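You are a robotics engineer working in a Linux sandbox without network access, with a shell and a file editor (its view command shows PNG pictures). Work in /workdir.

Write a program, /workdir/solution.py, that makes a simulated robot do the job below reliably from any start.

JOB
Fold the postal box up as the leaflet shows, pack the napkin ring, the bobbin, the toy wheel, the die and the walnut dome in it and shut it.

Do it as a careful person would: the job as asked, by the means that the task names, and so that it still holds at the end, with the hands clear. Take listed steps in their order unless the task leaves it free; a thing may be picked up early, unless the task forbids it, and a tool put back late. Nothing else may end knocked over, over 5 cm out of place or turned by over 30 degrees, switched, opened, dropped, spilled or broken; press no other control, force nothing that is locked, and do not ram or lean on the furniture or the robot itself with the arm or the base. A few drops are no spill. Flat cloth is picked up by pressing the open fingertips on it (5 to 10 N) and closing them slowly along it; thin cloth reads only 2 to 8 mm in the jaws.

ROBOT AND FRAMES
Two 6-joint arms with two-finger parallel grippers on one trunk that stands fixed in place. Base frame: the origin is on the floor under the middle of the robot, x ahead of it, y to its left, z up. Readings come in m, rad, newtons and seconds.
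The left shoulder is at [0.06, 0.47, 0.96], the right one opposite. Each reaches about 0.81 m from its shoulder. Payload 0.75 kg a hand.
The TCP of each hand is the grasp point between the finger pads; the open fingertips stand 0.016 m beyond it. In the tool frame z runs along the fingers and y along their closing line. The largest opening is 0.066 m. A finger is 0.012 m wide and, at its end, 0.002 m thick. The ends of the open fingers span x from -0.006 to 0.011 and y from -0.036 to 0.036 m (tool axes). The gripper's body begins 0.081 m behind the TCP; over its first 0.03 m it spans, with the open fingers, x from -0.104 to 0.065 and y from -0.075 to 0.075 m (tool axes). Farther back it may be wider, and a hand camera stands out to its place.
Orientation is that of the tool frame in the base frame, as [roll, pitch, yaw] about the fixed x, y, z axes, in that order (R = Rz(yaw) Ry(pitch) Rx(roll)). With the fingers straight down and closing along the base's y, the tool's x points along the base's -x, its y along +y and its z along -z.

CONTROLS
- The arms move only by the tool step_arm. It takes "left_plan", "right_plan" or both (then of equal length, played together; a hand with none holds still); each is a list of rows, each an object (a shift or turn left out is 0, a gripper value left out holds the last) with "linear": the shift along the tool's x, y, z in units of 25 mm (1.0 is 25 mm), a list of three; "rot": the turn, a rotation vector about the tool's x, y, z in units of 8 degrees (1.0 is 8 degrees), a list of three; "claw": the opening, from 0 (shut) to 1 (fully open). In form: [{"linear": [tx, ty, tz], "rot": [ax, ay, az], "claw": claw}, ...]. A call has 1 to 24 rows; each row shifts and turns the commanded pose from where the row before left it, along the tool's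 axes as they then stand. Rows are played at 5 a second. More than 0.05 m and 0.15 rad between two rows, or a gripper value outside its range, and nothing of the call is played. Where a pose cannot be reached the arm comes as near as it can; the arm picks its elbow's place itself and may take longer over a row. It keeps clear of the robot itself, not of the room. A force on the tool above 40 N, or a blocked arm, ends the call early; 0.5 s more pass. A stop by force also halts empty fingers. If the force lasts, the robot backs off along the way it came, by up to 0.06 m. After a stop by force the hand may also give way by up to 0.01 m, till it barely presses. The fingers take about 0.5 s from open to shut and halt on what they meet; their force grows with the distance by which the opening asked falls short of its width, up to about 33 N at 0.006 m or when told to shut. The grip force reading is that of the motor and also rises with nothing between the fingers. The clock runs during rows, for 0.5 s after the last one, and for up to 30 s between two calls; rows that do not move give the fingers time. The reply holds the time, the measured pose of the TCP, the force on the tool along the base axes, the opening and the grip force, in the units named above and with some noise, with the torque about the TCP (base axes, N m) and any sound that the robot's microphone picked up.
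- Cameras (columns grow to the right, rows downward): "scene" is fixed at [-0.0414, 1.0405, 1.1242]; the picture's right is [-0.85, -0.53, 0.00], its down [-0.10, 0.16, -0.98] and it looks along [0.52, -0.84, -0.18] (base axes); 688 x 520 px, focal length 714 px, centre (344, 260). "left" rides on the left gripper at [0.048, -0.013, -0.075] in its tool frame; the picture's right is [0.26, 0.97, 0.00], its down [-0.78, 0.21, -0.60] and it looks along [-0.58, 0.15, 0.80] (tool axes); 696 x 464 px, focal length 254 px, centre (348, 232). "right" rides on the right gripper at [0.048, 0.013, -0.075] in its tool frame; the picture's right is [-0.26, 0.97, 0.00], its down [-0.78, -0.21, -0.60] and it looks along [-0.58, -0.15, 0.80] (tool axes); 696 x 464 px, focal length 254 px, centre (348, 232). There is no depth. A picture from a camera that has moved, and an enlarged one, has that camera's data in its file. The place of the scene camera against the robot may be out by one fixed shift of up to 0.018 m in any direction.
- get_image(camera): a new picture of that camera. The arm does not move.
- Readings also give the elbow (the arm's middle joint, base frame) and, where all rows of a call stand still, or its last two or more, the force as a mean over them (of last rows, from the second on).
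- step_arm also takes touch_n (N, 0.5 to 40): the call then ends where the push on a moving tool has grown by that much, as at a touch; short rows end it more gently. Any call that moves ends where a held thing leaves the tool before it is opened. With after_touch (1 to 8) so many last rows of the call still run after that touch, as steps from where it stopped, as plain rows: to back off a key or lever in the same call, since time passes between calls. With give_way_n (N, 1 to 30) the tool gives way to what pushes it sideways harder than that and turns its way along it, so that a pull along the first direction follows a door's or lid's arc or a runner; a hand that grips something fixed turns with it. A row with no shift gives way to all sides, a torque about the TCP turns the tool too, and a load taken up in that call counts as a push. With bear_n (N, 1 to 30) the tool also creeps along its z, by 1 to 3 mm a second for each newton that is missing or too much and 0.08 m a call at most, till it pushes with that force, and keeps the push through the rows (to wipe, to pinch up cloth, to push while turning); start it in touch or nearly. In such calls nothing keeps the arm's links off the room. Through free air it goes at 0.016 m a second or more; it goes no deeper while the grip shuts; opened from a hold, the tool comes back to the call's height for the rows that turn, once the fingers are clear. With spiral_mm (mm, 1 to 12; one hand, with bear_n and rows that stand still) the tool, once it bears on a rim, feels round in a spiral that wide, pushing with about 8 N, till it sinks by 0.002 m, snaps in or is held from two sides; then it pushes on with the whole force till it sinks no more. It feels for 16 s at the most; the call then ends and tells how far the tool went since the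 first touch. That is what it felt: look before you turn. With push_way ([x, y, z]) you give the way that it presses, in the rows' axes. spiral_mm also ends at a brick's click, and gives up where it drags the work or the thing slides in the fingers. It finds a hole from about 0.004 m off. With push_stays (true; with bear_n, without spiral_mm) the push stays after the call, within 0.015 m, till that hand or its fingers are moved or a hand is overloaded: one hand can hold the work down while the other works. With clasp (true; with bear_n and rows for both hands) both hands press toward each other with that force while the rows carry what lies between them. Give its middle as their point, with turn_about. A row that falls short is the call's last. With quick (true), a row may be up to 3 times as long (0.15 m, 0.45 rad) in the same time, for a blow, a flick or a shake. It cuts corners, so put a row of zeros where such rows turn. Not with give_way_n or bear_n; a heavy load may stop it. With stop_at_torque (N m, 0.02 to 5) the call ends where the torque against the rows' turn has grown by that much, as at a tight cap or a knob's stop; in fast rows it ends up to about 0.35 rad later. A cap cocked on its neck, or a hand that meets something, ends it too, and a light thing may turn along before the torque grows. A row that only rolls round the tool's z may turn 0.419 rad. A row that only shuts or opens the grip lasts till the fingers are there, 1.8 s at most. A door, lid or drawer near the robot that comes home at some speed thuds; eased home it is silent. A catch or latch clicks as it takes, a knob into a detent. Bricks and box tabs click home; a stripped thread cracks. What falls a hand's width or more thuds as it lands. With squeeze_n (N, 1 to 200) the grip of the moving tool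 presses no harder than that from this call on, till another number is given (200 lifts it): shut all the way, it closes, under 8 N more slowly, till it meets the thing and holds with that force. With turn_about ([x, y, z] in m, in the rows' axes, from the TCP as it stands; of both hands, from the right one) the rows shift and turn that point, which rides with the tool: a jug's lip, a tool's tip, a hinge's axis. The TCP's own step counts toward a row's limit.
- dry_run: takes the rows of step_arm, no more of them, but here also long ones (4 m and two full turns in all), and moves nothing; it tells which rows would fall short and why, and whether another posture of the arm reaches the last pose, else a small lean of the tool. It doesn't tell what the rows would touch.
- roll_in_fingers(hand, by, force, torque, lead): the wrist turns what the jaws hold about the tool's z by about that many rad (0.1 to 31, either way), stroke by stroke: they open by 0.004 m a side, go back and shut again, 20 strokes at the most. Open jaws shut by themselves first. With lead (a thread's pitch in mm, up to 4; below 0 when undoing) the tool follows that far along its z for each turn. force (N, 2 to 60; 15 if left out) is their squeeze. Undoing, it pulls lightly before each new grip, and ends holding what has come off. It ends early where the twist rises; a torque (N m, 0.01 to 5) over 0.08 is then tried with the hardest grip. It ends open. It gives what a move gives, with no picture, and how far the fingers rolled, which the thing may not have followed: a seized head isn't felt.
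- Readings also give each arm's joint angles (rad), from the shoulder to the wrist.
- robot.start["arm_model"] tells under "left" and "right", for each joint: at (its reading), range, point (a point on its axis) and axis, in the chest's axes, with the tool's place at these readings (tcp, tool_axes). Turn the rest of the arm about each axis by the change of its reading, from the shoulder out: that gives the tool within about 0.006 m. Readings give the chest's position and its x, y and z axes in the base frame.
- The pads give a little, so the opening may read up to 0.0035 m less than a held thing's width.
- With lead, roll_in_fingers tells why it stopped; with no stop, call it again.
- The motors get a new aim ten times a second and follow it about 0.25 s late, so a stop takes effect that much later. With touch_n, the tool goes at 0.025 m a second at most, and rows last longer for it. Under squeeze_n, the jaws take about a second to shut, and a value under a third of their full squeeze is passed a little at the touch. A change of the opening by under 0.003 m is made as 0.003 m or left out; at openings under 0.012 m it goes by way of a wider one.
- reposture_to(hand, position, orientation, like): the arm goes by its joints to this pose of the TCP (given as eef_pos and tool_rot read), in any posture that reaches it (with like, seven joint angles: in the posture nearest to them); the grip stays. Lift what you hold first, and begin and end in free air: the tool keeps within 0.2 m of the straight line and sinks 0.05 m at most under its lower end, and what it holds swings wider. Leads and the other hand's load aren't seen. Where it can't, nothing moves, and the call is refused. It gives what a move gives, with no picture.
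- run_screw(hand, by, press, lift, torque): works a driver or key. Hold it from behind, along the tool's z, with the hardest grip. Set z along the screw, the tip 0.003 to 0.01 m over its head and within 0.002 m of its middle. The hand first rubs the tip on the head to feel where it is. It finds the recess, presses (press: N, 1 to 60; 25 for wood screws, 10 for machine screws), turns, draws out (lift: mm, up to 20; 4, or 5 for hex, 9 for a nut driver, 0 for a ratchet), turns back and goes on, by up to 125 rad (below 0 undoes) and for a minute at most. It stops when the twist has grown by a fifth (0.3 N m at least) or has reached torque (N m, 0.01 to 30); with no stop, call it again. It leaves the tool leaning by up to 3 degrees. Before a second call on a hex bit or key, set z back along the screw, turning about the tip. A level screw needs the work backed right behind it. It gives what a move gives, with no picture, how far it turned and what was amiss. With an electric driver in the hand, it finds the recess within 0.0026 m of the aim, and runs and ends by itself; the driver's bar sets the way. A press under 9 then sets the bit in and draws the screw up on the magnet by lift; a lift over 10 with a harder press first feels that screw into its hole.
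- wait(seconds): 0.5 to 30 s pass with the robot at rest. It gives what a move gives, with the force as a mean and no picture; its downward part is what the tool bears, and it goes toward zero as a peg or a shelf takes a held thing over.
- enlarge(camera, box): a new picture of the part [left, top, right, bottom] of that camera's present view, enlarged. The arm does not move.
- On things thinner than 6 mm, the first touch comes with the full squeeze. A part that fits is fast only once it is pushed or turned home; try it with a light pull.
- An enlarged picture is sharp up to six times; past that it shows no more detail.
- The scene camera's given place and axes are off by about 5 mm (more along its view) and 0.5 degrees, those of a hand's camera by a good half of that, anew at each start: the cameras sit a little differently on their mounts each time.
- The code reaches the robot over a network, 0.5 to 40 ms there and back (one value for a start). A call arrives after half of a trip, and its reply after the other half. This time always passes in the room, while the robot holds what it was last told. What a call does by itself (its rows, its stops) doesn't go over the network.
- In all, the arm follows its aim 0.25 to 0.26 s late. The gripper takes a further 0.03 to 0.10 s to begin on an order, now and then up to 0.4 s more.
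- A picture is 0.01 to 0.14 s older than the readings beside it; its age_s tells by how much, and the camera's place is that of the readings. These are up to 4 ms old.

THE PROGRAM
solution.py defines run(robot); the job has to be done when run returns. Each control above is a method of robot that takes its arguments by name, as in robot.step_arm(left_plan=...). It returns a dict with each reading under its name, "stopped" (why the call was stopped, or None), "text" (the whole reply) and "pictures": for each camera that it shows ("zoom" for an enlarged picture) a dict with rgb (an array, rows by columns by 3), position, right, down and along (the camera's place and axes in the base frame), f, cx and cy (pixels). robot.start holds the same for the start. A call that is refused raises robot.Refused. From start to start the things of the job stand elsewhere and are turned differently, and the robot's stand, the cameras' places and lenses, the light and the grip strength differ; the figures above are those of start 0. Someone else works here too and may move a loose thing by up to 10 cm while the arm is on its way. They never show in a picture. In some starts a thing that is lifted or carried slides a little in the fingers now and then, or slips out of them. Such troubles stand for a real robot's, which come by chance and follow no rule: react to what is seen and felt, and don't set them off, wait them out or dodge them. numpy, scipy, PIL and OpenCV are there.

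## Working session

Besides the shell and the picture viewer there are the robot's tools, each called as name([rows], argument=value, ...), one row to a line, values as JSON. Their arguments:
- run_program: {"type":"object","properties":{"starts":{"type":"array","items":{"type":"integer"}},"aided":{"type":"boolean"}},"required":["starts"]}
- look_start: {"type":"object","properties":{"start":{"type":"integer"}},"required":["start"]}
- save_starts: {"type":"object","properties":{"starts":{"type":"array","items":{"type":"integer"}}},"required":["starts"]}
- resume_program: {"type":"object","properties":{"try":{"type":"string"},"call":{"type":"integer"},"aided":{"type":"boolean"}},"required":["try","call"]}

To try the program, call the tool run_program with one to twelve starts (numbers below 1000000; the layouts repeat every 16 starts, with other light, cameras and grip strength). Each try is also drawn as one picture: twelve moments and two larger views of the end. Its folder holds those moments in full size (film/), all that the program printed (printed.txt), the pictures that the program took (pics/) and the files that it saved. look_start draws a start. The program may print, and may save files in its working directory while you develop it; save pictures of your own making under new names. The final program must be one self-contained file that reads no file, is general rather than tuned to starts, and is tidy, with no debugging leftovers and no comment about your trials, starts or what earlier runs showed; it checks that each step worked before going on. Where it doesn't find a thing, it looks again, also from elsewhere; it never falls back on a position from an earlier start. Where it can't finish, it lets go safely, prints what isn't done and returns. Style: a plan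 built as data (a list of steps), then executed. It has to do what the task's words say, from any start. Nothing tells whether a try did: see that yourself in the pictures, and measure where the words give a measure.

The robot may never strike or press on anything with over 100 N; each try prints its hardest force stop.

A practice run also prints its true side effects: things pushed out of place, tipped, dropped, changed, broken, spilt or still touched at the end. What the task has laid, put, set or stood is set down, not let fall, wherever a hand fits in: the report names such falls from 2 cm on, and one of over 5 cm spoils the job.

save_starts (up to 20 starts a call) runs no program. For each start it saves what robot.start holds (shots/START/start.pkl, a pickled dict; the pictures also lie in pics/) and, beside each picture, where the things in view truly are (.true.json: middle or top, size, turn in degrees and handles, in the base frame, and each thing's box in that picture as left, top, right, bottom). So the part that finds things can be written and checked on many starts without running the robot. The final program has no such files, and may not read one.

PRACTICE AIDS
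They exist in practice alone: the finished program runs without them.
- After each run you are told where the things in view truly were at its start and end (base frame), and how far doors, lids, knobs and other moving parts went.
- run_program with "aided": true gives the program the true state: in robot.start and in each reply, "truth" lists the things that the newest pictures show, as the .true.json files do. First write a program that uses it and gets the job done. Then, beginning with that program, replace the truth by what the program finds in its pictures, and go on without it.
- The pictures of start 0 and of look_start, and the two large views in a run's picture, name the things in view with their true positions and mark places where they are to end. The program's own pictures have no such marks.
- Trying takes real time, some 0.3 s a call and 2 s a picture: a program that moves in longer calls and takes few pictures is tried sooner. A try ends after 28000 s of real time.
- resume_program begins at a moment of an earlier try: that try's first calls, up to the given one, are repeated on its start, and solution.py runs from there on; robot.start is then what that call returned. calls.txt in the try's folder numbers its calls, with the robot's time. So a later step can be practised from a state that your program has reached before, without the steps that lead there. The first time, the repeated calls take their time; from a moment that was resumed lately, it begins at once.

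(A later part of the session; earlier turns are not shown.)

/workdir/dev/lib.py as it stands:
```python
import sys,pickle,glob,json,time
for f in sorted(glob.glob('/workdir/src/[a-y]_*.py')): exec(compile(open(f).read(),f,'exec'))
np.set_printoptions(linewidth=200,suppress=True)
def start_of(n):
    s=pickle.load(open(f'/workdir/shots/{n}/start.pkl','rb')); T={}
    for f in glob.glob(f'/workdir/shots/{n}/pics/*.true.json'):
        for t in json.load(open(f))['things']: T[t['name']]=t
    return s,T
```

```bash
cd /workdir && cat src/c_vision.py
```

```text
# ---------------------------------------------------------------- pictures

def nominal_mount(hand):
    """Place and axes (right, down, along) of a hand camera in its tool frame."""
    s = 1 if hand == "right" else -1
    along = unit([-0.5772, -0.1528 * s, 0.8022])
    right = unit([-0.256 * s, 0.9667, 0])
    right = unit(right - along * (right @ along))
    return np.array([48.2, 12.7 * s, -75.0]) * MM, np.column_stack([right, cross(along, right), along])


def stated_camera(pic):
    U, _, V = np.linalg.svd(np.column_stack([pic["right"], pic["down"], pic["along"]]))
    return np.array(pic["position"], float), U @ V


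def project(pic, c, R, pts):
    """Pixels and depths of points seen from a camera at c with axes R."""
    Y = (pts - c) @ R
    centre = np.array([pic["cx"], pic["cy"]]) - 0.5
    return centre + pic["f"] * Y[..., :2] / np.maximum(Y[..., 2:], 1e-4), Y[..., 2]


def profiles(image, px, normals, offsets):
    """Image values along short lines across an edge."""
    total = 0
    for side in (-1, 0, 1):
        start = px + side * normals[:, ::-1] * [1, -1]
        mx, my = [(start[:, j, None] + normals[:, j, None] * offsets).astype("f4") for j in (0, 1)]
        total = total + cv2.remap(image, mx, my, cv2.INTER_CUBIC, borderMode=cv2.BORDER_REPLICATE)
    return total / 3


def image_normals(px, ahead, outside):
    t = ahead - px
    n = (t / np.linalg.norm(t, axis=1)[:, None])[:, ::-1] * [1, -1]
    return n * np.sign(((outside - px) * n).sum(1))[:, None]


def finger_outline(opening):
    """Points on the fingers' silhouette (tool frame), points just ahead of them, and points inside."""
    rows = []
    for s in (1, -1):
        a, a2, b, b2, c = (np.array([x, s * (opening / MM / 2 + y), z]) * MM for x, y, z in (
            (7.6, 2.77, 16), (15.13, 18.76, -21.1), (-2.08, 0.2, 16), (-20.83, 5.36, -36.1), (7.6, 0.2, 16)))
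        for p, q, ts in ((a, a2, np.linspace(0.1, 1, 10)), (b, b2, np.linspace(0.1, 1, 10)),
                         (c, b, np.linspace(0.3, 0.7, 4))):
            rows += [(p + (q - p) * t, p + (q - p) * (t + 0.01), (a2 + b2 + b + c) / 4) for t in ts]
    return np.array(rows).transpose(1, 0, 2)


def fit_mount(pic, hand, opening):
    """Where the hand camera really sits, from the fingers in its picture; with the share that fitted."""
    c0, R0 = nominal_mount(hand)
    pts, ahead, within = finger_outline(opening)
    grey = pic["rgb"].astype("f4").mean(2)

    def pixels(d, p):
        return project(pic, c0 + d[:3] * MM, R0 @ turn(d[3:] * 1e-3), p)[0]

    d = np.zeros(6)
    for reach in (18, 12, 6, 4, 3):
        px = pixels(d, pts)
        n = -image_normals(px, pixels(d, ahead), pixels(d, within))
        offsets = np.arange(-reach - 1, reach + 1.1, 0.25)
        values = profiles(grey, px, n, offsets)
        rise = (values[:, 8:] - values[:, :-8]) * (values[:, :-8] < 75)
        found = rise.max(1) > 20
        edge = px + n * offsets[4:-4][rise.argmax(1)][:, None]
        fit = least_squares(lambda x: np.r_[((pixels(x, pts) - edge) * n).sum(1) * found, x * 0.1], d,
                            loss="soft_l1" if reach > 6 else "cauchy", f_scale=2 if reach > 6 else 0.5)
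        d = fit.x
    return (c0 + d[:3] * MM, R0 @ turn(d[3:] * 1e-3)), np.mean(found & (np.abs(fit.fun[:-6]) < 0.5))


def ramp(x, low, high):
    return np.clip((x - low) / (high - low), 0, 1)


def warmth_of(rgb):
    """Red against blue with the camera's cast taken out: the card is near 0.45, grey 0 and the table -0.45."""
    warmth = np.log((rgb[..., 0] + 4) / (rgb[..., 2] + 4))
    counts = np.histogram(warmth[rgb.mean(2) > 50], 170, (-0.85, 0.85))[0]
    counts = np.convolve(counts, np.hanning(17), "same") + 100
    return warmth - np.float32(np.argmax(counts[15:60] * counts[105:150]) * 0.01 - 0.245)


def opened(mask, size):
    return cv2.morphologyEx(mask.astype("u1"), cv2.MORPH_OPEN, np.ones((size, size), "u1"))


def grown(mask, by):
    return cv2.dilate(mask.astype("u1"), cv2.getStructuringElement(cv2.MORPH_ELLIPSE, (2 * by + 1,) * 2))


class View:
    """A picture prepared for fitting the card's silhouette. Cameras are given in the box frame."""

    def __init__(self, pic):
        self.pic, self.size = pic, np.array(pic["rgb"].shape[1::-1])
        rgb = cv2.GaussianBlur(pic["rgb"].astype("f4"), (0, 0), 1)
        self.warmth, self.light = warmth_of(rgb), rgb.mean(2)
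        noise = 6 / np.maximum(self.light, 6)
        warm = ramp(self.warmth - noise, 0.1, 0.22)
        cold = np.maximum(ramp(-self.warmth - noise, 0.04, 0.16), ramp(self.light, 110, 135) * (1 - warm))
        self.hidden, self.evidence = 0, warm - cold             # 1 for card and wood, -1 for ground, 0 for the robot
        self.hide(grown(opened(warm + cold < 0.4, 5), 3))

    def hide(self, mask):
        self.hidden = np.maximum(self.hidden, mask).astype("f4")
        self.evidence = self.evidence * (1 - self.hidden)
        self.small = cv2.resize(self.evidence, self.size // 2, interpolation=cv2.INTER_AREA)

    def drawn(self, c, R, bodies, scale=1):
        """The silhouette of convex bodies, each given by points, in a picture of so many times the size."""
        mask = np.zeros((self.size[::-1] * scale).astype(int), "u1")
        for pts in bodies:
            depth = (pts - c) @ R[:, 2] - 0.015
            if depth.min() < 0:
                i, j = np.nonzero((depth > 0)[:, None] & (depth < 0))
                pts = np.vstack([pts[depth > 0], pts[i] + (pts[j] - pts[i]) * (depth[i] / (depth[i] - depth[j]))[:, None]])
            if len(pts):
                px = np.clip((project(self.pic, c, R, pts)[0] + 0.5) * scale - 0.5, -2e4, 2e4)
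                cv2.fillConvexPoly(mask, cv2.convexHull(np.round(px * 16).astype("i4")), 1, shift=4)
        return mask

    def mask(self, c, R, angles, scale, panels=range(len(NAMES))):
        """The card's silhouette."""
        frames = list(panel_frames(angles).values())
        return self.drawn(c, R, [PANELS[NAMES[k]]["slab"] @ frames[k][0].T + frames[k][1] for k in panels], scale)

    def rim(self, c, R, angles, i):
        """Edge points on the face that lies outermost in the picture, with their outward normals there."""
        pts, out, face = edge_points(angles, i)
        across = np.cross(np.cross(face, out), pts - c)
        across *= np.sign((across * out).sum(1) + 1e-12)[:, None]
        return pts, face * np.sign((across * face).sum(1))[:, None] * HALF, across

    def outline(self, c, R, angles, clear=1.0, every=1, scale=2):
        """The silhouette's points in sight, free of card for so many pixels: indices, offsets and normals."""
        pts, side, across = self.rim(c, R, angles, slice(None, None, every))
        i = np.tile(np.arange(len(EDGE_AT))[::every], 2)
        pts, side, across = np.r_[pts, pts], np.r_[side, -side], np.r_[across, -across]
        px, depth = project(self.pic, c, R, pts + side)
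        n = (across @ R)[:, :2]
        n /= np.linalg.norm(n, axis=1)[:, None] + 1e-12
        k = np.flatnonzero((depth > 0.02) & (px > 4).all(1) & (px < self.size - 5).all(1))
        k, mask = k[self.hidden[px[k, 1].astype(int), px[k, 0].astype(int)] == 0], self.mask(c, R, angles, scale)
        clear = np.maximum(clear, 5.5 * MM * self.pic["f"] / np.maximum(depth, 0.02))
        for share in (0, 0.35, 0.7, 1):
            at = px[k] + n[k] * np.maximum(clear[k] * share, 1.6 / scale)[:, None]
            x, y = np.clip((at + 0.5) * scale, 0, self.size * scale - 1).astype(int).T
            k = k[mask[y, x] == 0]
        return i[k], side[k], n[k]

    def slopes(self, c, R, angles, free, i, side, n):
        """Silhouette points, their pixels, and how these move outwards with the camera's pose and the free angles."""
        pts, frames = edge_points(angles, i)[0] + side, panel_frames(angles)
        px, depth = project(self.pic, c, R, pts)
        slope = np.c_[n, -(n * ((pts - c) @ R)[:, :2]).sum(1) / depth] * (self.pic["f"] / depth)[:, None] @ R.T
        twist = np.cross(pts, slope)
        columns = [-slope, -np.cross(pts - c, slope)]
        for name in free:
            (E, t), panel = frames[name], PANELS[name]
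            at, axis = E @ panel["at"] + t, E @ panel["axis"]
            columns.append(((twist @ axis - slope @ cross(axis, at)) * np.isin(EDGE_PANEL[i], CARRIED[name]))[:, None])
        return pts, px, np.hstack(columns)

    def doubt(self, c, R, angles, free, screens):
        """How uncertain a picture from there would leave the free angles and the box's place, in degrees and mm."""
        pts, _, J = self.slopes(c, R, angles, free, *self.outline(c, R, angles, 5, 3, 0.5))
        sights = c + (pts - c)[:, None] * np.linspace(0.3, 0.95, 8)[:, None]
        J = J[distance(sights, screens).min(1) > 0.004] * 0.3 * np.r_[[MM] * 3, [DEG] * (3 + len(free))]
        cov = np.linalg.inv(J.T @ J + np.diag(np.r_[8, 8, 2, 0.4, 0.4, 3, [10] * len(free)] ** -2.0))
        lever = np.c_[np.eye(3), skew(c) * DEG / MM]
        return np.sqrt(np.trace(cov[6:, 6:])) + 0.5 * np.sqrt(np.trace(lever @ cov[:6, :6] @ lever.T))

    def cover(self, c, R, angles):
        """How many pixels of the silhouette look like card, and how many like ground."""
        under = self.small[self.mask(c, R, angles, 0.5) > 0]
        return 4 * under[under > 0].sum(), -4 * under[under < 0].sum()

    def scan(self, c, R, angles, names):
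        """The angles of these panels at which the card covers most of what looks like card."""
        moving = sorted({k for name in names for k in CARRIED[name]})
        still = self.mask(c, R, angles, 0.5, [k for k in range(len(NAMES)) if k not in moving])
        gain, believed = self.small * (1 - still), np.array([angles[name] for name in names])

        def score(values):
            mask = self.mask(c, R, {**angles, **dict(zip(names, values))}, 0.5, moving)
            return cv2.mean(gain, mask)[0] * cv2.countNonZero(mask) - 0.8 * np.abs(values - believed).sum() / DEG

        def span(name, step):
            return np.arange(-28 if "ear" in name else 0, 99 if name.endswith(("t wall", "k wall", "lid")) else 127, step) * DEG

        best = max([believed, *np.array(list(product(*(span(name, 5 * len(names) - 1) for name in names))))], key=score)
        for k, name in enumerate(names * (len(names) > 1)):
            best = max([best, *(np.r_[best[:k], a, best[k + 1:]] for a in span(name, 4))], key=score)
        return {**angles, **dict(zip(names, best))}

    def steps(self, px, n, reach):
        """Where, along each normal, the card ends, and how clearly."""
        offsets = np.arange(-reach - 2, reach + 2.1, 0.5)
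        values = profiles(self.warmth, px, n, offsets)
        offsets, row = offsets[3:-3], np.arange(len(px))
        drop = (values[:, :-6] - values[:, 6:]) * (values[:, :-6] > 0.1) * (profiles(self.hidden, px, n, offsets) < 0.5)
        j = (np.minimum(drop, 0.3) * np.exp(-0.5 * (offsets / reach) ** 2)).argmax(1)
        for _ in range(8):
            on, back = (drop[row, np.clip(j + d, 0, len(offsets) - 1)] > drop[row, j] for d in (1, -1))
            j = j + on - (back & ~on)
        near = np.clip(j[:, None] + np.arange(-3, 4), 0, len(offsets) - 1)
        weight = np.maximum(drop[row[:, None], near] - 0.6 * drop[row, j][:, None], 1e-9)
        return (offsets[near] * weight).sum(1) / weight.sum(1), ramp(drop[row, j], 0.1, 0.25)

    def fit(self, c, R, angles, prior):
        """Refine the camera's pose and all angles; prior is their covariance."""
        angles, x, info = dict(angles), np.zeros(len(prior)), np.linalg.inv(prior)
        for reach in (40, 24, 14, 8, 5, 3, 3):
            i, side, n = self.outline(c, R, angles, reach / 3)
            if len(i) < 8:
                return None
            px = self.slopes(c, R, angles, (), i, side, n)[1]
            offsets, trust = self.steps(px, n, reach)
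            edge = px + n * offsets[:, None]
            for k in range(4):
                pts, px, J = self.slopes(c, R, angles, NAMES[1:], i, side, n)
                miss, blur = ((edge - px) * n).sum(1), 0.7 + 0.6 * MM * self.pic["f"] / ((pts - c) @ R[:, 2])
                weight = trust / (1 + (miss / np.maximum(reach / (1 + k), blur)) ** 2) ** 2 / (blur + reach / 4) ** 2
                normal = J.T @ (J * weight[:, None]) + info
                d = np.linalg.solve(normal, J.T @ (weight * miss) - info @ x)
                x, c, R = x + d, c + d[:3], turn(d[3:6]) @ R
                angles = {name: angles[name] + change for name, change in zip(NAMES[1:], d[6:])}
        good = (np.abs(miss) < 1.3 * blur) & (trust > 0.3)
        card, ground = self.cover(c, R, angles)
        return dict(c=c, R=R, angles=angles, x=x, cov=np.linalg.inv(normal), good=good.mean(), count=len(good),
                    cover=card - ground, sound=good.mean() > 0.8 and ground < 0.06 * card + 200)
```

```bash
cd /workdir && cat src/f_world.py && cat dev/rig.py && cat dev/stand.py
```

```text
# ---------------------------------------------------------------- what the robot knows

LOCAL = np.r_[[0.7 * MM] * 3, [0.2 * DEG] * 3]                  # pose error that changes from place to place
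ARM_ERRORS = np.r_[np.array([1.2, 0.6, 0.9, 3.5, 2, 3]) * DEG, [1 * MM] * 3, [2.5 * MM] * 3, LOCAL]
HANDS = ("left", "right")
SIGHT = unit([-0.13, 0, 1])                                     # where a hand camera sees clear of the fingers
ITEMS = {"napkin ring": (42, 28), "bobbin": (34, 32), "toy wheel": (41, 20), "die": (30, 30),
         "walnut dome": (40, 28)}                               # width and height, mm


def arm_covariance(hand):
    """The covariance of an arm's errors. Its joints' offsets turn the hand far more than they shift it."""
    P, J = np.diag(ARM_ERRORS ** 2), forward(hand, np.array([0.7, 0.6, 1.4, 0, 1.1, 0.7]))[2][:3]
    shift = np.c_[J, np.zeros((3, 12))]
    return P - P @ shift.T @ np.linalg.solve(shift @ P @ shift.T + np.eye(3) * (5 * MM) ** 2, shift @ P)


def box_frame(place):
    """Origin and axes of the box frame for a place (x, y, heading), or for many."""
    x, y, heading = np.moveaxis(np.asarray(place, float), -1, 0)
    c, s, zero = np.cos(heading), np.sin(heading), 0 * x
    B = np.stack([np.stack(row, -1) for row in ((c, -s, zero), (s, c, zero), (zero, zero, zero + 1))], -2)
    return np.stack([x, y, zero + TABLE + HALF], -1), B


def item_solid(name, at, floor=TABLE):
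    width, height = np.array(ITEMS[name]) * MM
    radius = width / 2 * (1.35 if name == "die" else 1)
    return block((-radius, -radius, 0), (radius, radius, height), origin=np.r_[at[:2], floor], corner=radius)


def spreads(angles, free, spread):
    """How far each panel may be from where it is believed to be."""
    loose = {NAMES[k] for name in free for k in CARRIED[name]} | {name for name in angles if abs(angles[name]) > 4 * DEG}
    return np.array([spread if name in free else 4 if "ear" in name and PANELS[name]["parent"] in loose else
                     1.2 if name in loose else 0.4 for name in NAMES[1:]]) * DEG


class World:
    """The arms, the box and the things round it; one filter follows the arms' errors and the box's place."""

    def __init__(self, robot):
        self.robot = robot
        self.x = np.zeros(39)
        self.P = block_diag(*map(arm_covariance, HANDS), np.zeros((3, 3)))
        self.arms = {hand: Arm(robot, hand, self.x[18 * k:18 * k + 18]) for k, hand in enumerate(HANDS)}
        self.arms["left"].other, self.arms["right"].other = self.arms["right"], self.arms["left"]
        self.angles = dict.fromkeys(NAMES[1:], 0.0)
        self.table = None                                       # the top as a solid
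        self.fixed = list(ROBOT)                                # solids to keep clear of
        self.items = {}                                         # x, y and turn of each thing that lies on the table
        self.packed = {}                                        # the same of each that lies in the box

    @property
    def place(self):
        return self.x[36:]

    def to_base(self, pose):
        t, B = box_frame(self.place)
        return (t + B @ pose[0], B @ pose[1], *pose[2:])

    def to_box(self, pose):
        t, B = box_frame(self.place)
        return ((pose[0] - t) @ B, B.T @ pose[1], *pose[2:])

    def point_in_box(self, at):
        t, B = box_frame(self.place)
        return (at - t) @ B

    def disturbed(self, shift=5 * MM, spin=2 * DEG):
        """The box may have moved by about so much."""
        self.P[36:, 36:] += np.diag([shift, shift, spin]) ** 2

    def shift(self, place):
        """The box, and what is in it, has gone to another place."""
        local = {name: self.point_in_box(np.r_[at[:2], 0]) for name, at in self.packed.items()}
        self.place[:] = place
        for name, at in local.items():
            self.packed[name][:2] = self.to_base((at, np.eye(3)))[0][:2]

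    def camera(self, hand, pose=None):
        """Where a hand's camera is, or would be at a pose of the tool."""
        arm = self.arms[hand]
        p, R = pose[:2] if pose else arm.pose()
        return p + R @ arm.mount[0], R @ arm.mount[1]

    def picture(self, hand):
        return self.robot.get_image(camera=hand)["pictures"][hand]

    def fit(self, hand, view, angles, free=(), spread=8):
        """Fit the card's silhouette in a hand's picture. Gives the fit and what the filter needs to take it in."""
        arm, k = self.arms[hand], 18 * HANDS.index(hand)
        keep, arm.travel, near = np.exp(-arm.travel / 0.7), 0.0, slice(k + 12, k + 18)
        self.x[near] *= keep
        self.P[near] *= keep
        self.P[:, near] *= keep
        self.P[near, near] += np.diag(LOCAL ** 2) * (1 - keep ** 2)
        (p, R), (t, B), c = arm.pose(), box_frame(self.place), self.camera(hand)[0]
        H, lever = np.zeros((6, 39)), np.eye(6)
        lever[:3, 3:] = -skew(c - p)
        H[:, k:k + 6], H[:, near] = lever @ forward(hand, arm.q)[2], lever
        H[:3, k + 6:k + 9], H[:3, k + 9:k + 12] = R, np.eye(3)
        H[0, 36] = H[1, 37] = H[5, 38] = -1
        H[:3, 38] = -cross(UP, c - t)
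        H = np.vstack([B.T @ H[:3], B.T @ H[3:]])
        prior = np.diag(np.r_[np.zeros(6), spreads(angles, free, spread)] ** 2)
        prior[:6, :6] = S = H @ self.P @ H.T + np.diag([0.2 * MM] * 3 + [0.05 * DEG] * 3) ** 2
        fit = view.fit(*self.to_box(self.camera(hand)), angles, prior)
        return fit and dict(fit, gain=self.P @ H.T @ np.linalg.inv(S), prior=S)

    def take_in(self, fit):
        self.x += fit["gain"] @ fit["x"][:6]
        self.P -= fit["gain"] @ (fit["prior"] - fit["cov"][:6, :6]) @ fit["gain"].T
        self.angles = fit["angles"]

    # ---- moves in free air

    def obstacles(self, hand, but=None, arms=True, thick=4 * MM):
        """All solids that this arm has to keep clear of."""
        t, B = box_frame(self.place)
        solids = self.fixed + [(t + B @ c, B @ R, half, 0) for c, R, half, _ in panel_solids(self.angles, thick)]
        solids += [item_solid(name, at) for name, at in {**self.items, **self.packed}.items() if name != but]
        return solids + self.other_arm(hand) * arms

    def other_arm(self, hand):
        other = self.arms[hand].other
        links = link_points(other.hand, other.q, *other.pose())
        return [block(at - 0.035, at + 0.035) for at in links] + hand_solids(*other.pose(), other.width)

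    def crowded(self, hand, pose):
        """Whether the other arm is in the way of a hand that goes to this pose."""
        return distance(placed(BODY, *pose[:2]), self.other_arm(hand)).min() < 0.05

    def gaps(self, hand, p, R, opening):
        """How far the arm stays from everything at each of these tool poses."""
        solids = self.obstacles(hand)
        pts = np.concatenate([placed(BODY, p, R), fingers_at(p, R, opening)], -2)
        links = link_points(hand, np.nan_to_num(self.arms[hand].joints_for(p, R)), p, R)
        return np.minimum(np.minimum(distance(pts, solids), pts[..., 2] - TABLE).min(-1),
                          distance(links, solids).min(-1) - 0.035)

    def travel(self, hand, pose):
        """Bring a hand to a pose (p, R, opening) of the base frame, over whatever stands between."""
        arm = self.arms[hand]
        start, end = arm.goal, arm.joints_for(*pose[:2])
        if np.isnan(end).any():
            raise Failed(f"out of the {hand} arm's reach")
        best = None
        for up in (0, 0.12, 0.25, 0.4, 0.6, 0.85):
            for back in (0, 0.35, 0.7)[:3 if up else 1]:
                lift = up * np.array([0, -1, back, 0, 0.3 * back, 0])
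                corners = np.array([start, start + lift, end + lift, end])
                qs = np.vstack([np.linspace(a, b, int(np.abs(b - a).max() / 0.06) + 2)
                                for a, b in zip(corners, corners[1:])])
                p, R = (np.array(part) for part in zip(*map(arm.pose, qs)))
                gaps = self.gaps(hand, p, R, max(arm.width, pose[2]))
                ends = np.minimum(gaps[0] + 0.3 * np.linalg.norm(p - p[0], axis=1),
                                  gaps[-1] + 0.3 * np.linalg.norm(p - p[-1], axis=1))
                short = (np.minimum(ends - 3 * MM, 35 * MM) - gaps).max()
                if best is None or short < best[0] - 2 * MM:
                    best = short, gaps.min() - min(gaps[0], gaps[-1], 0), corners[1:]
            if best[0] <= 0:
                break
        if best[1] < -2 * MM:
            raise Failed(f"the {hand} arm has no free way")
        arm.swing(best[2], pose[2])

    def ferry(self, hand, name, pose, height):
        """Carry a thing level to a pose, round the raised lid and whatever else stands higher."""
        arm, solids = self.arms[hand], self.obstacles(hand, name)
        (p0, R0), (p1, R1) = arm.pose(arm.goal), pose
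        spin = wrap(np.arctan2(*(R1 @ R0.T)[1::-1, 0]))
        tip0, tip1, ts = p0 + R0 @ TIP, p1 + R1 @ TIP, np.linspace(0, 1, 25)[:, None]
        tip0[2], side, best = tip1[2], cross(UP, unit(tip1 - tip0 + 1e-6)), (-9, None)
        for bulge, whole in product((0, 0.06, -0.06, 0.12, -0.12, 0.2, -0.2), (0, -np.sign(spin))):
            tips = tip0 + (tip1 - tip0) * ts + side * bulge * np.sin(np.pi * ts)
            R = box_frame(ts * UP * (spin + 2 * np.pi * whole))[1] @ R0
            p = tips - R @ TIP
            q = arm.joints_for(p, R)
            if joint_margin(q) > -0.05 and np.abs(q[-1] - arm.joints_for(p1, R1)).max() < 0.1:
                load = tips * [1, 1, 0] + UP * (TABLE + height + 0.024)
                gap = min(distance(placed(BODY, p, R), solids).min() - 0.012, distance(load, solids).min() - 0.024,
                          distance(fingers_at(p, R, arm.width), solids).min() - 0.005)
                score = min(gap, 0.004) - 0.01 * abs(bulge) - 0.002 * abs(whole)
                best = max(best, (score, list(zip(p, R))), key=lambda option: option[0])
        if best[0] < -0.008:
            raise Failed(f"there is no way to carry the {name}")
        arm.move(best[1][:1] + best[1][2::2], step=25 * MM, spin=8 * DEG, free=True)

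    def rest(self, hand):
        """Draw an arm back over the robot's deck."""
        pose = tool_at(np.r_[shoulder(hand)[:2] + (0.22, 0), 1.08], -UP, Y_, 0, OPEN)
        if np.linalg.norm(self.arms[hand].pose()[0] - pose[0]) > 0.03:
            self.travel(hand, pose)

    def vantages(self, hand, target, reach, tilts, lowest=0.0):
        """Tool poses from which a hand's camera sees a point from so far, with how far the joints have to go."""
        arm = self.arms[hand]
        sights = [leaning(tilt * DEG, level(side * DEG)) for tilt in tilts for side in range(0, 360, 30 if tilt else 360)]
        clear = axes(SIGHT, arm.mount[1][:, 0]).T
        R = np.array([axes(sight, level(yaw * DEG)) @ clear for sight in sights for yaw in range(0, 360, 20)])
        p = target - reach * R @ SIGHT - R @ arm.mount[0]
        q = arm.joints_for(p, R)
        far = (np.abs(q - arm.goal) * [1, 1, 1, 0.5, 0.5, 0.5]).max(1)
        i = np.flatnonzero((joint_margin(q[:, None]) > 0.08) & (p[:, 2] > lowest))
        i = i[self.gaps(hand, p[i], R[i], OPEN) > 0.025] if len(i) else i
        return [((p[k], R[k], OPEN), far[k]) for k in i[np.argsort(far[i])]]

    # ---- looking at the box

    def explain(self, hand, view, free, spread):
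        """The better of two fits: from the believed angles, and from those that cover most of the card."""
        fit = self.fit(hand, view, self.angles, free, spread)
        if free and (spread > 5 or not (fit and fit["sound"])):
            camera = (fit["c"], fit["R"]) if fit and fit["sound"] else self.to_box(self.camera(hand))
            angles = view.scan(*camera, fit["angles"] if fit and fit["sound"] else self.angles, list(free))
            other = self.fit(hand, view, angles, free, 8)
            if other and (not fit or (other["sound"], other["cover"] - 150) > (fit["sound"], fit["cover"])):
                return other
        return fit

    def match(self, hand, view, free=(), spread=8):
        """Take in what a picture shows of the box, searching for it if need be. Tells whether it was made out."""
        fit, kept = self.explain(hand, view, free, spread), (self.place.copy(), self.P.copy())
        for span, swing in ((0.04, 9), (0.14, 45)):
            if fit and fit["sound"]:
                break
            score, place = search_box(view, *self.camera(hand), self.angles, kept[0], span, swing)
            if score > 0.25:
                self.shift(place)
                self.disturbed(12 * MM, 4 * DEG)
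                fit = self.explain(hand, view, free, spread)
                if not (fit and fit["sound"] and fit["count"] > 70):
                    self.shift(kept[0])
                    fit, self.P = None, kept[1].copy()
        seen(self, hand, fit, free)
        if fit and fit["sound"]:
            self.take_in(fit)
        return bool(fit and fit["sound"])

    def look(self, hand, free=(), held=()):
        """Check and refine the box's place from where the hand is; held are the bodies in its fingers."""
        view, was = View(self.picture(hand)), self.place.copy()
        view.hide(grown(view.drawn(*self.camera(hand), held), 10))
        if not self.match(hand, view, free, 3):
            card, ground = view.cover(*self.to_box(self.camera(hand)), self.angles)
            if ground > 0.12 * card + 1000:
                raise Moved("the box is not where it was")
        if np.linalg.norm((self.place - was) * [1, 1, 0.15]) > 0.022:
            raise Moved("the box has moved")

    def viewpoints(self, hand, free):
        """Poses to see the box from, first those that tell most about its place and these panels' angles."""
        arm, options, (t, B) = self.arms[hand], [], box_frame(self.place)
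        pts = edge_points(self.angles, np.isin(EDGE_PANEL, CARRIED[free[-1]] if free else range(8)))[0]
        screens = [((c - t) @ B, B.T @ R, *size) for c, R, *size in self.fixed + self.other_arm(hand)]
        sweep = [block((-0.3, -0.08, 0), (0.1, 0.08, 0.22), B, t)] * ("lid" in free)
        for reach in (0.24, 0.32):
            near = self.vantages(hand, t + B @ pts.mean(0) * 0.8, reach, (0, 18, 36, 52), TABLE + 0.11)
            near = [(pose, far) for pose, far in near if distance(fingers_at(*pose), sweep).min() > 0][:130]
            for pose, far in near[:10] + near[10::3]:
                camera = self.to_box(self.camera(hand, pose))
                options.append((arm.view.doubt(*camera, self.angles, free, screens) + 0.8 * far, pose))
        return sorted(options, key=lambda option: option[0])

    def inspect(self, hand, free=()):
        """Measure the box's place and these panels' angles, from elsewhere and with the other hand if need be."""
        tried = []
        for attempt, hand in enumerate([hand, hand, self.arms[hand].other.hand, hand]):
            if attempt:
                self.rest(self.arms[hand].other.hand)
            if attempt == 3:
                self.rest(hand)
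                self.search_scene()
            options = [option for option in self.viewpoints(hand, free)
                       if all(np.linalg.norm(option[1][0] - at) > 0.1 for at in tried[-2:] * (attempt < 3))]
            if options:
                self.travel(hand, options[0][1])
                tried.append(options[0][1][0])
                if measure(self, hand, free, options[0][0]):
                    return
        raise Failed("the box can't be made out")

    def search_scene(self):
        """Find the box anew with the scene camera."""
        view = View(self.picture("scene"))
        score, place = search_box(view, *stated_camera(view.pic), self.angles, self.place, 0.9, 180)
        if score < 0.2:
            raise Failed("the box is not to be seen")
        self.shift(place)
        self.disturbed(40 * MM, 8 * DEG)
from lib import *
import lib, traceback
from stand import room_from_truth
class Counted:
    """counts the robot's calls so that a try can be resumed at a mark"""
    def __init__(s,robot,n=0): s.r=robot; s.n=n; s.start=robot.start; s.Refused=robot.Refused; s.truth={}; s.clock=0
    def __getattr__(s,k):
        if k.startswith('_'): raise AttributeError(k)
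        def call(**o):
            s.n+=1; r=getattr(s.r,k)(**o); s.clock=r.get('clock',s.clock)
            if r.get('pictures'): s.truth={t['name']:t for t in r.get('truth',[])}; TRUE.update(s.truth)
            for l in r['text'].split('\n'):
                if re.search('(?i)sound|microphone|click|thud|crack',l): print('   SOUND',s.n,l[:100])
            if k=='step_arm' and 'w' in OPT:
                h='left' if 'left_plan' in o else 'right'; a=OPT['w'].arms[h]
                LOG.append(dict(n=s.n,h=h,aim=inverse(h,*a.command),goal=a.goal.copy(),sense=a.sense.copy(),bias=a.bias.copy(),trim=a.trim.copy(),boost=a.boost,rows=len(o[h+'_plan']),r={k:v for k,v in r.items() if k.startswith(h) or k in('stopped','clock')},by=sys._getframe(3).f_code.co_name))
            if r.get('stopped'): print('   STOP',s.n,r['stopped'][:120])
            return r
        return call
LOG=[]; LAST={}; SHOTS=[]; TRUE={}; OPT=dict(level=1,sync=True,scene=False)
def tell(w):
    d={k[11:]:round(t['now']) for k,t in w.robot.truth.items() if 'now' in t}
    for k,t in w.robot.truth.items():
        if k=='postal box': d['box']=(*t['centre'][:2],(t['yaw']-90)%360,t['tilt'])
        if k in ITEMS: d[k]=(*t['centre'],t['tilt'])
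    def differs(a,b): return a!=b if np.isscalar(a) or np.isscalar(b) else (np.abs(np.subtract(a,b))>([.0025,.0025,1.5 if a[2]>1 else .002,1.5])).any()
    ch={k:v for k,v in d.items() if differs(LAST.get(k,0),v)}; LAST.update(ch)
    if ch: print('   T',w.robot.n,str(ch).replace("'",''))
_picture=World.picture
def picture(w,hand):
    pic=_picture(w,hand); n=w.robot.n
    cv2.imwrite(f'p{n:04d}.png',pic['rgb'][...,::-1])
    if hand=='scene': tell(w); return pic
    a=w.arms[hand]
    SHOTS.append(dict(n=n,hand=hand,pic={k:v for k,v in pic.items() if k!='rgb'},cam=w.camera(hand),x=w.x.copy(),P=w.P.copy(),angles=dict(w.angles),q=a.q.copy(),width=a.width,mount=a.mount,travel=a.travel,truth=dict(TRUE),shown=list(w.robot.truth),tag=sys._getframe(1).f_code.co_name,step=OPT.get('step'),items=pickle.loads(pickle.dumps((w.items,w.packed)))))
    tell(w); return pic
World.picture=picture
def true_angles(w): return {**w.angles,**{k[11:]:t['now']*DEG for k,t in TRUE.items() if 'now' in t and k[11:] in PANELS}}
def true_place(): t=TRUE['postal box']; return np.r_[t['centre'][:2],wrap((t['yaw']-90)*DEG)]
def scene_shot(w):
    pic=OPT['scenepic']; c,R=stated_camera(pic); t,B=box_frame(w.place)
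    px,d=project(pic,c,R,t+B@(-.04,0,.06)); h=pic['f']*.17/d
    box=[int(max(0,px[0]-h*1.3)),int(max(0,px[1]-h)),int(min(688,px[0]+h*1.3)),int(min(520,px[1]+h))]
    z=w.robot.enlarge(camera='scene',box=box)['pictures']['zoom']; cv2.imwrite(f's{w.robot.n:04d}.png',z['rgb'][...,::-1]); tell(w)
def note(w,arm,tag,level=1):
    if w is None: print('     ',tag,arm.force.round()); return
    t=[(w.point_in_box(arm.tip(f))/MM).round(1) for f in (1,-1)]; g=arm.pose(arm.goal); p=arm.pose()
    B=box_frame(w.place)[1]
    print(f'  {w.robot.n} {tag}: {arm.hand[0]} tips {t[0]} {t[1]} lag {((g[0]-p[0])@B/MM).round(1)} F {(arm.force@B).round()} w {arm.width/MM:.1f}/{arm.opening/MM:.1f} sq {arm.squeeze:.0f}'.replace('  ',' ').replace('  ',' '))
    if level>1 and OPT['level']>1:
        if OPT['scene']: scene_shot(w)
        else: w.picture(arm.hand)
def report(w,route):
    B=w.table[1]; f=lambda pl:f'{(pl[:2]@B[:2,:2]*[1,-1]).round(3)} {pl[2]/DEG:.0f}'
    pl,ways,ch,_,c=route[0]; way=chosen(ways,ch)
    print(f'  route from {f(w.place)} ->',f(pl) if (pl!=w.place).any() else 'here',way.hand,f'cost {way.cost:.2f} score {1.3-c**(1/3):.2f}',{k:v for k,v in way.__dict__.items() if k in('most','flip','tilt','grip','top','figures')},(way.jaws.flip,way.jaws.lean) if hasattr(way,'jaws') else '')
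def seen(w,hand,fit,free):
    if SHOTS: SHOTS[-1]['free']=list(free)
    if fit is None: print(f'  {w.robot.n} look: no fit'); return
    ta=true_angles(w); x=w.x+fit['gain']@fit['x'][:6]; e=x[36:]-true_place() if TRUE else np.zeros(3)
    print(f"  {w.robot.n} look {hand[0]} n {fit['count']} good {fit['good']:.2f}{'' if fit['sound'] else ' UNSOUND'} dx {(fit['x'][:3]/MM).round(1)} err {(e[:2]/MM).round(1)} {wrap(e[2])/DEG:.1f}",{k:(round(fit['angles'][k]/DEG),round(ta[k]/DEG) if 'postal box '+k in w.robot.truth else None) for k in free} or '')
def measure(w,hand,free,doubt):
    view=View(w.picture(hand)); print(f'  doubt {doubt:.1f}',end=''); return w.match(hand,view,free)
def spot(w,hand,name):
    w.picture(hand); SHOTS[-1]['name']=name; t=TRUE[name]; w.items[name]=np.r_[t['centre'][:2]+(w.place-true_place())[:2],t['yaw']*DEG]
def lost(w,name,at): print('LOST',name,at); raise SystemExit
def find_box(w):
    w.robot.get_image(camera='scene'); w.angles=true_angles(w); w.shift(true_place()); w.disturbed(); OPT['fails']=OPT.get('fails',0)+1
    if OPT['fails']>OPT.get('maxfails',2): raise SystemExit
    w.inspect('right')
World.spot=spot; World.lost=lost; World.find_box=find_box
lib.note=note; lib.report=report; lib.seen=seen; lib.measure=measure
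def state(w,k):
    d={k:v for k,v in w.__dict__.items() if k not in('robot','arms')}
    return pickle.dumps((d,{h:{k:v for k,v in a.__dict__.items() if k not in('robot','errors','view','other')} for h,a in w.arms.items()},LAST,TRUE,k))
def mark(w,k,extra=''):
    open(f'mark{w.robot.n}.pkl','wb').write(state(w,k)); print('MARK',w.robot.n,f'{w.robot.clock:.0f}s {time.time()-OPT["t0"]:.0f}s  [{k}]',extra); done()
def begin(robot,run=None,call=0,**opt):
    sys.stdout=open('out.txt','w',buffering=1); OPT.update(opt,t0=time.time())
    w=World(Counted(robot,call)); k=0; OPT['w']=w
    if run:
        d,arms,last,true,k=pickle.load(open(glob.glob(f'/workdir/runs/{run}*/mark{call}.pkl')[0],'rb'))
        w.x[:]=d.pop('x'); w.__dict__.update(d); LAST.update(last); TRUE.update(true)
        for h,a in w.arms.items(): a.__dict__.update(arms[h])
        pics=pickle.load(open(glob.glob(f'/workdir/runs/{run}*/pics.pkl')[0],'rb'))
    else: pics=robot.start['pictures']; TRUE.update({t['name']:t for t in robot.start.get('truth',[])})
    pickle.dump(pics,open('pics.pkl','wb')); OPT['scenepic']=pics['scene']
    for h,a in w.arms.items(): a.view=View(pics[h]); a.view.hidden=grown(finger_mask(a.view,a,OPEN),12)
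    return w,k
def truth_survey(w):
    pics=w.robot.start['pictures']
    for h,a in w.arms.items(): a.mount,g=fit_mount(pics[h],h,a.width); print(h,g)
    room_from_truth(w,TRUE); w.disturbed(.005,.02); w.rest('left'); w.inspect('right'); w.rest('right'); w.inspect('left')
def go(w,k0,k1=99,levels={},plan=None):
    plan=plan or make_plan(); P=Planner(w)
    try:
        for k in range(k0,min(k1,len(plan))):
            OPT['step']=k; OPT['level']=levels.get(k,1); mark(w,k,plan[k].what); carry_out(w,P,plan[k:])
        mark(w,k+1,'end')
    except (Exception,SystemExit): traceback.print_exc(file=sys.stdout,limit=-3,chain=False)
    finally: done()
def done(): pickle.dump(SHOTS,open('shots.pkl','wb')); pickle.dump(LOG,open('log.pkl','wb'))
"""stand-ins from the truth, for offline work"""
from lib import *
def room_from_truth(w,T):
    square=abs(T['postal box']['yaw'])>160
    a=(90 if square else 45)*DEG; B=turn(UP*a)
    s0,s1,d0,d1=(-.72,.36,.41,.89) if square else (-.53,.55,.225,.705)
    o=np.zeros(3)
    w.table=block((s0,-d1,.5),(s1,-d0,1),B)
    L=T.get('leaflet') or (dict(centre=[.805,-.185],yaw=-90) if square else dict(centre=[.42,-.425],yaw=-135))
    y=(L['yaw']+180)*DEG; A=turn(UP*y); foot=np.r_[L['centre'][:2],TABLE]+A[:,1]*.0965
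    w.fixed=list(ROBOT)+[block((-2,-d1-1,0),(2,-d1,3),B),block((s1+.01,-d1,0),(s1+1,-d0,TABLE+.11),B),block((-.21,-.15,0),(.21,0,.31),A@turn(X_*32*DEG),foot)]
    w.items={k:np.r_[T[k]['centre'][:2],T[k]['yaw']*DEG] for k in ITEMS}
    t=T['postal box']; w.place[:]=*t['centre'][:2],wrap((t['yaw']-90)*DEG)
def offline(n):
    s,T=start_of(n)
    class R: start=s
    w=World(R); room_from_truth(w,T); return w
```

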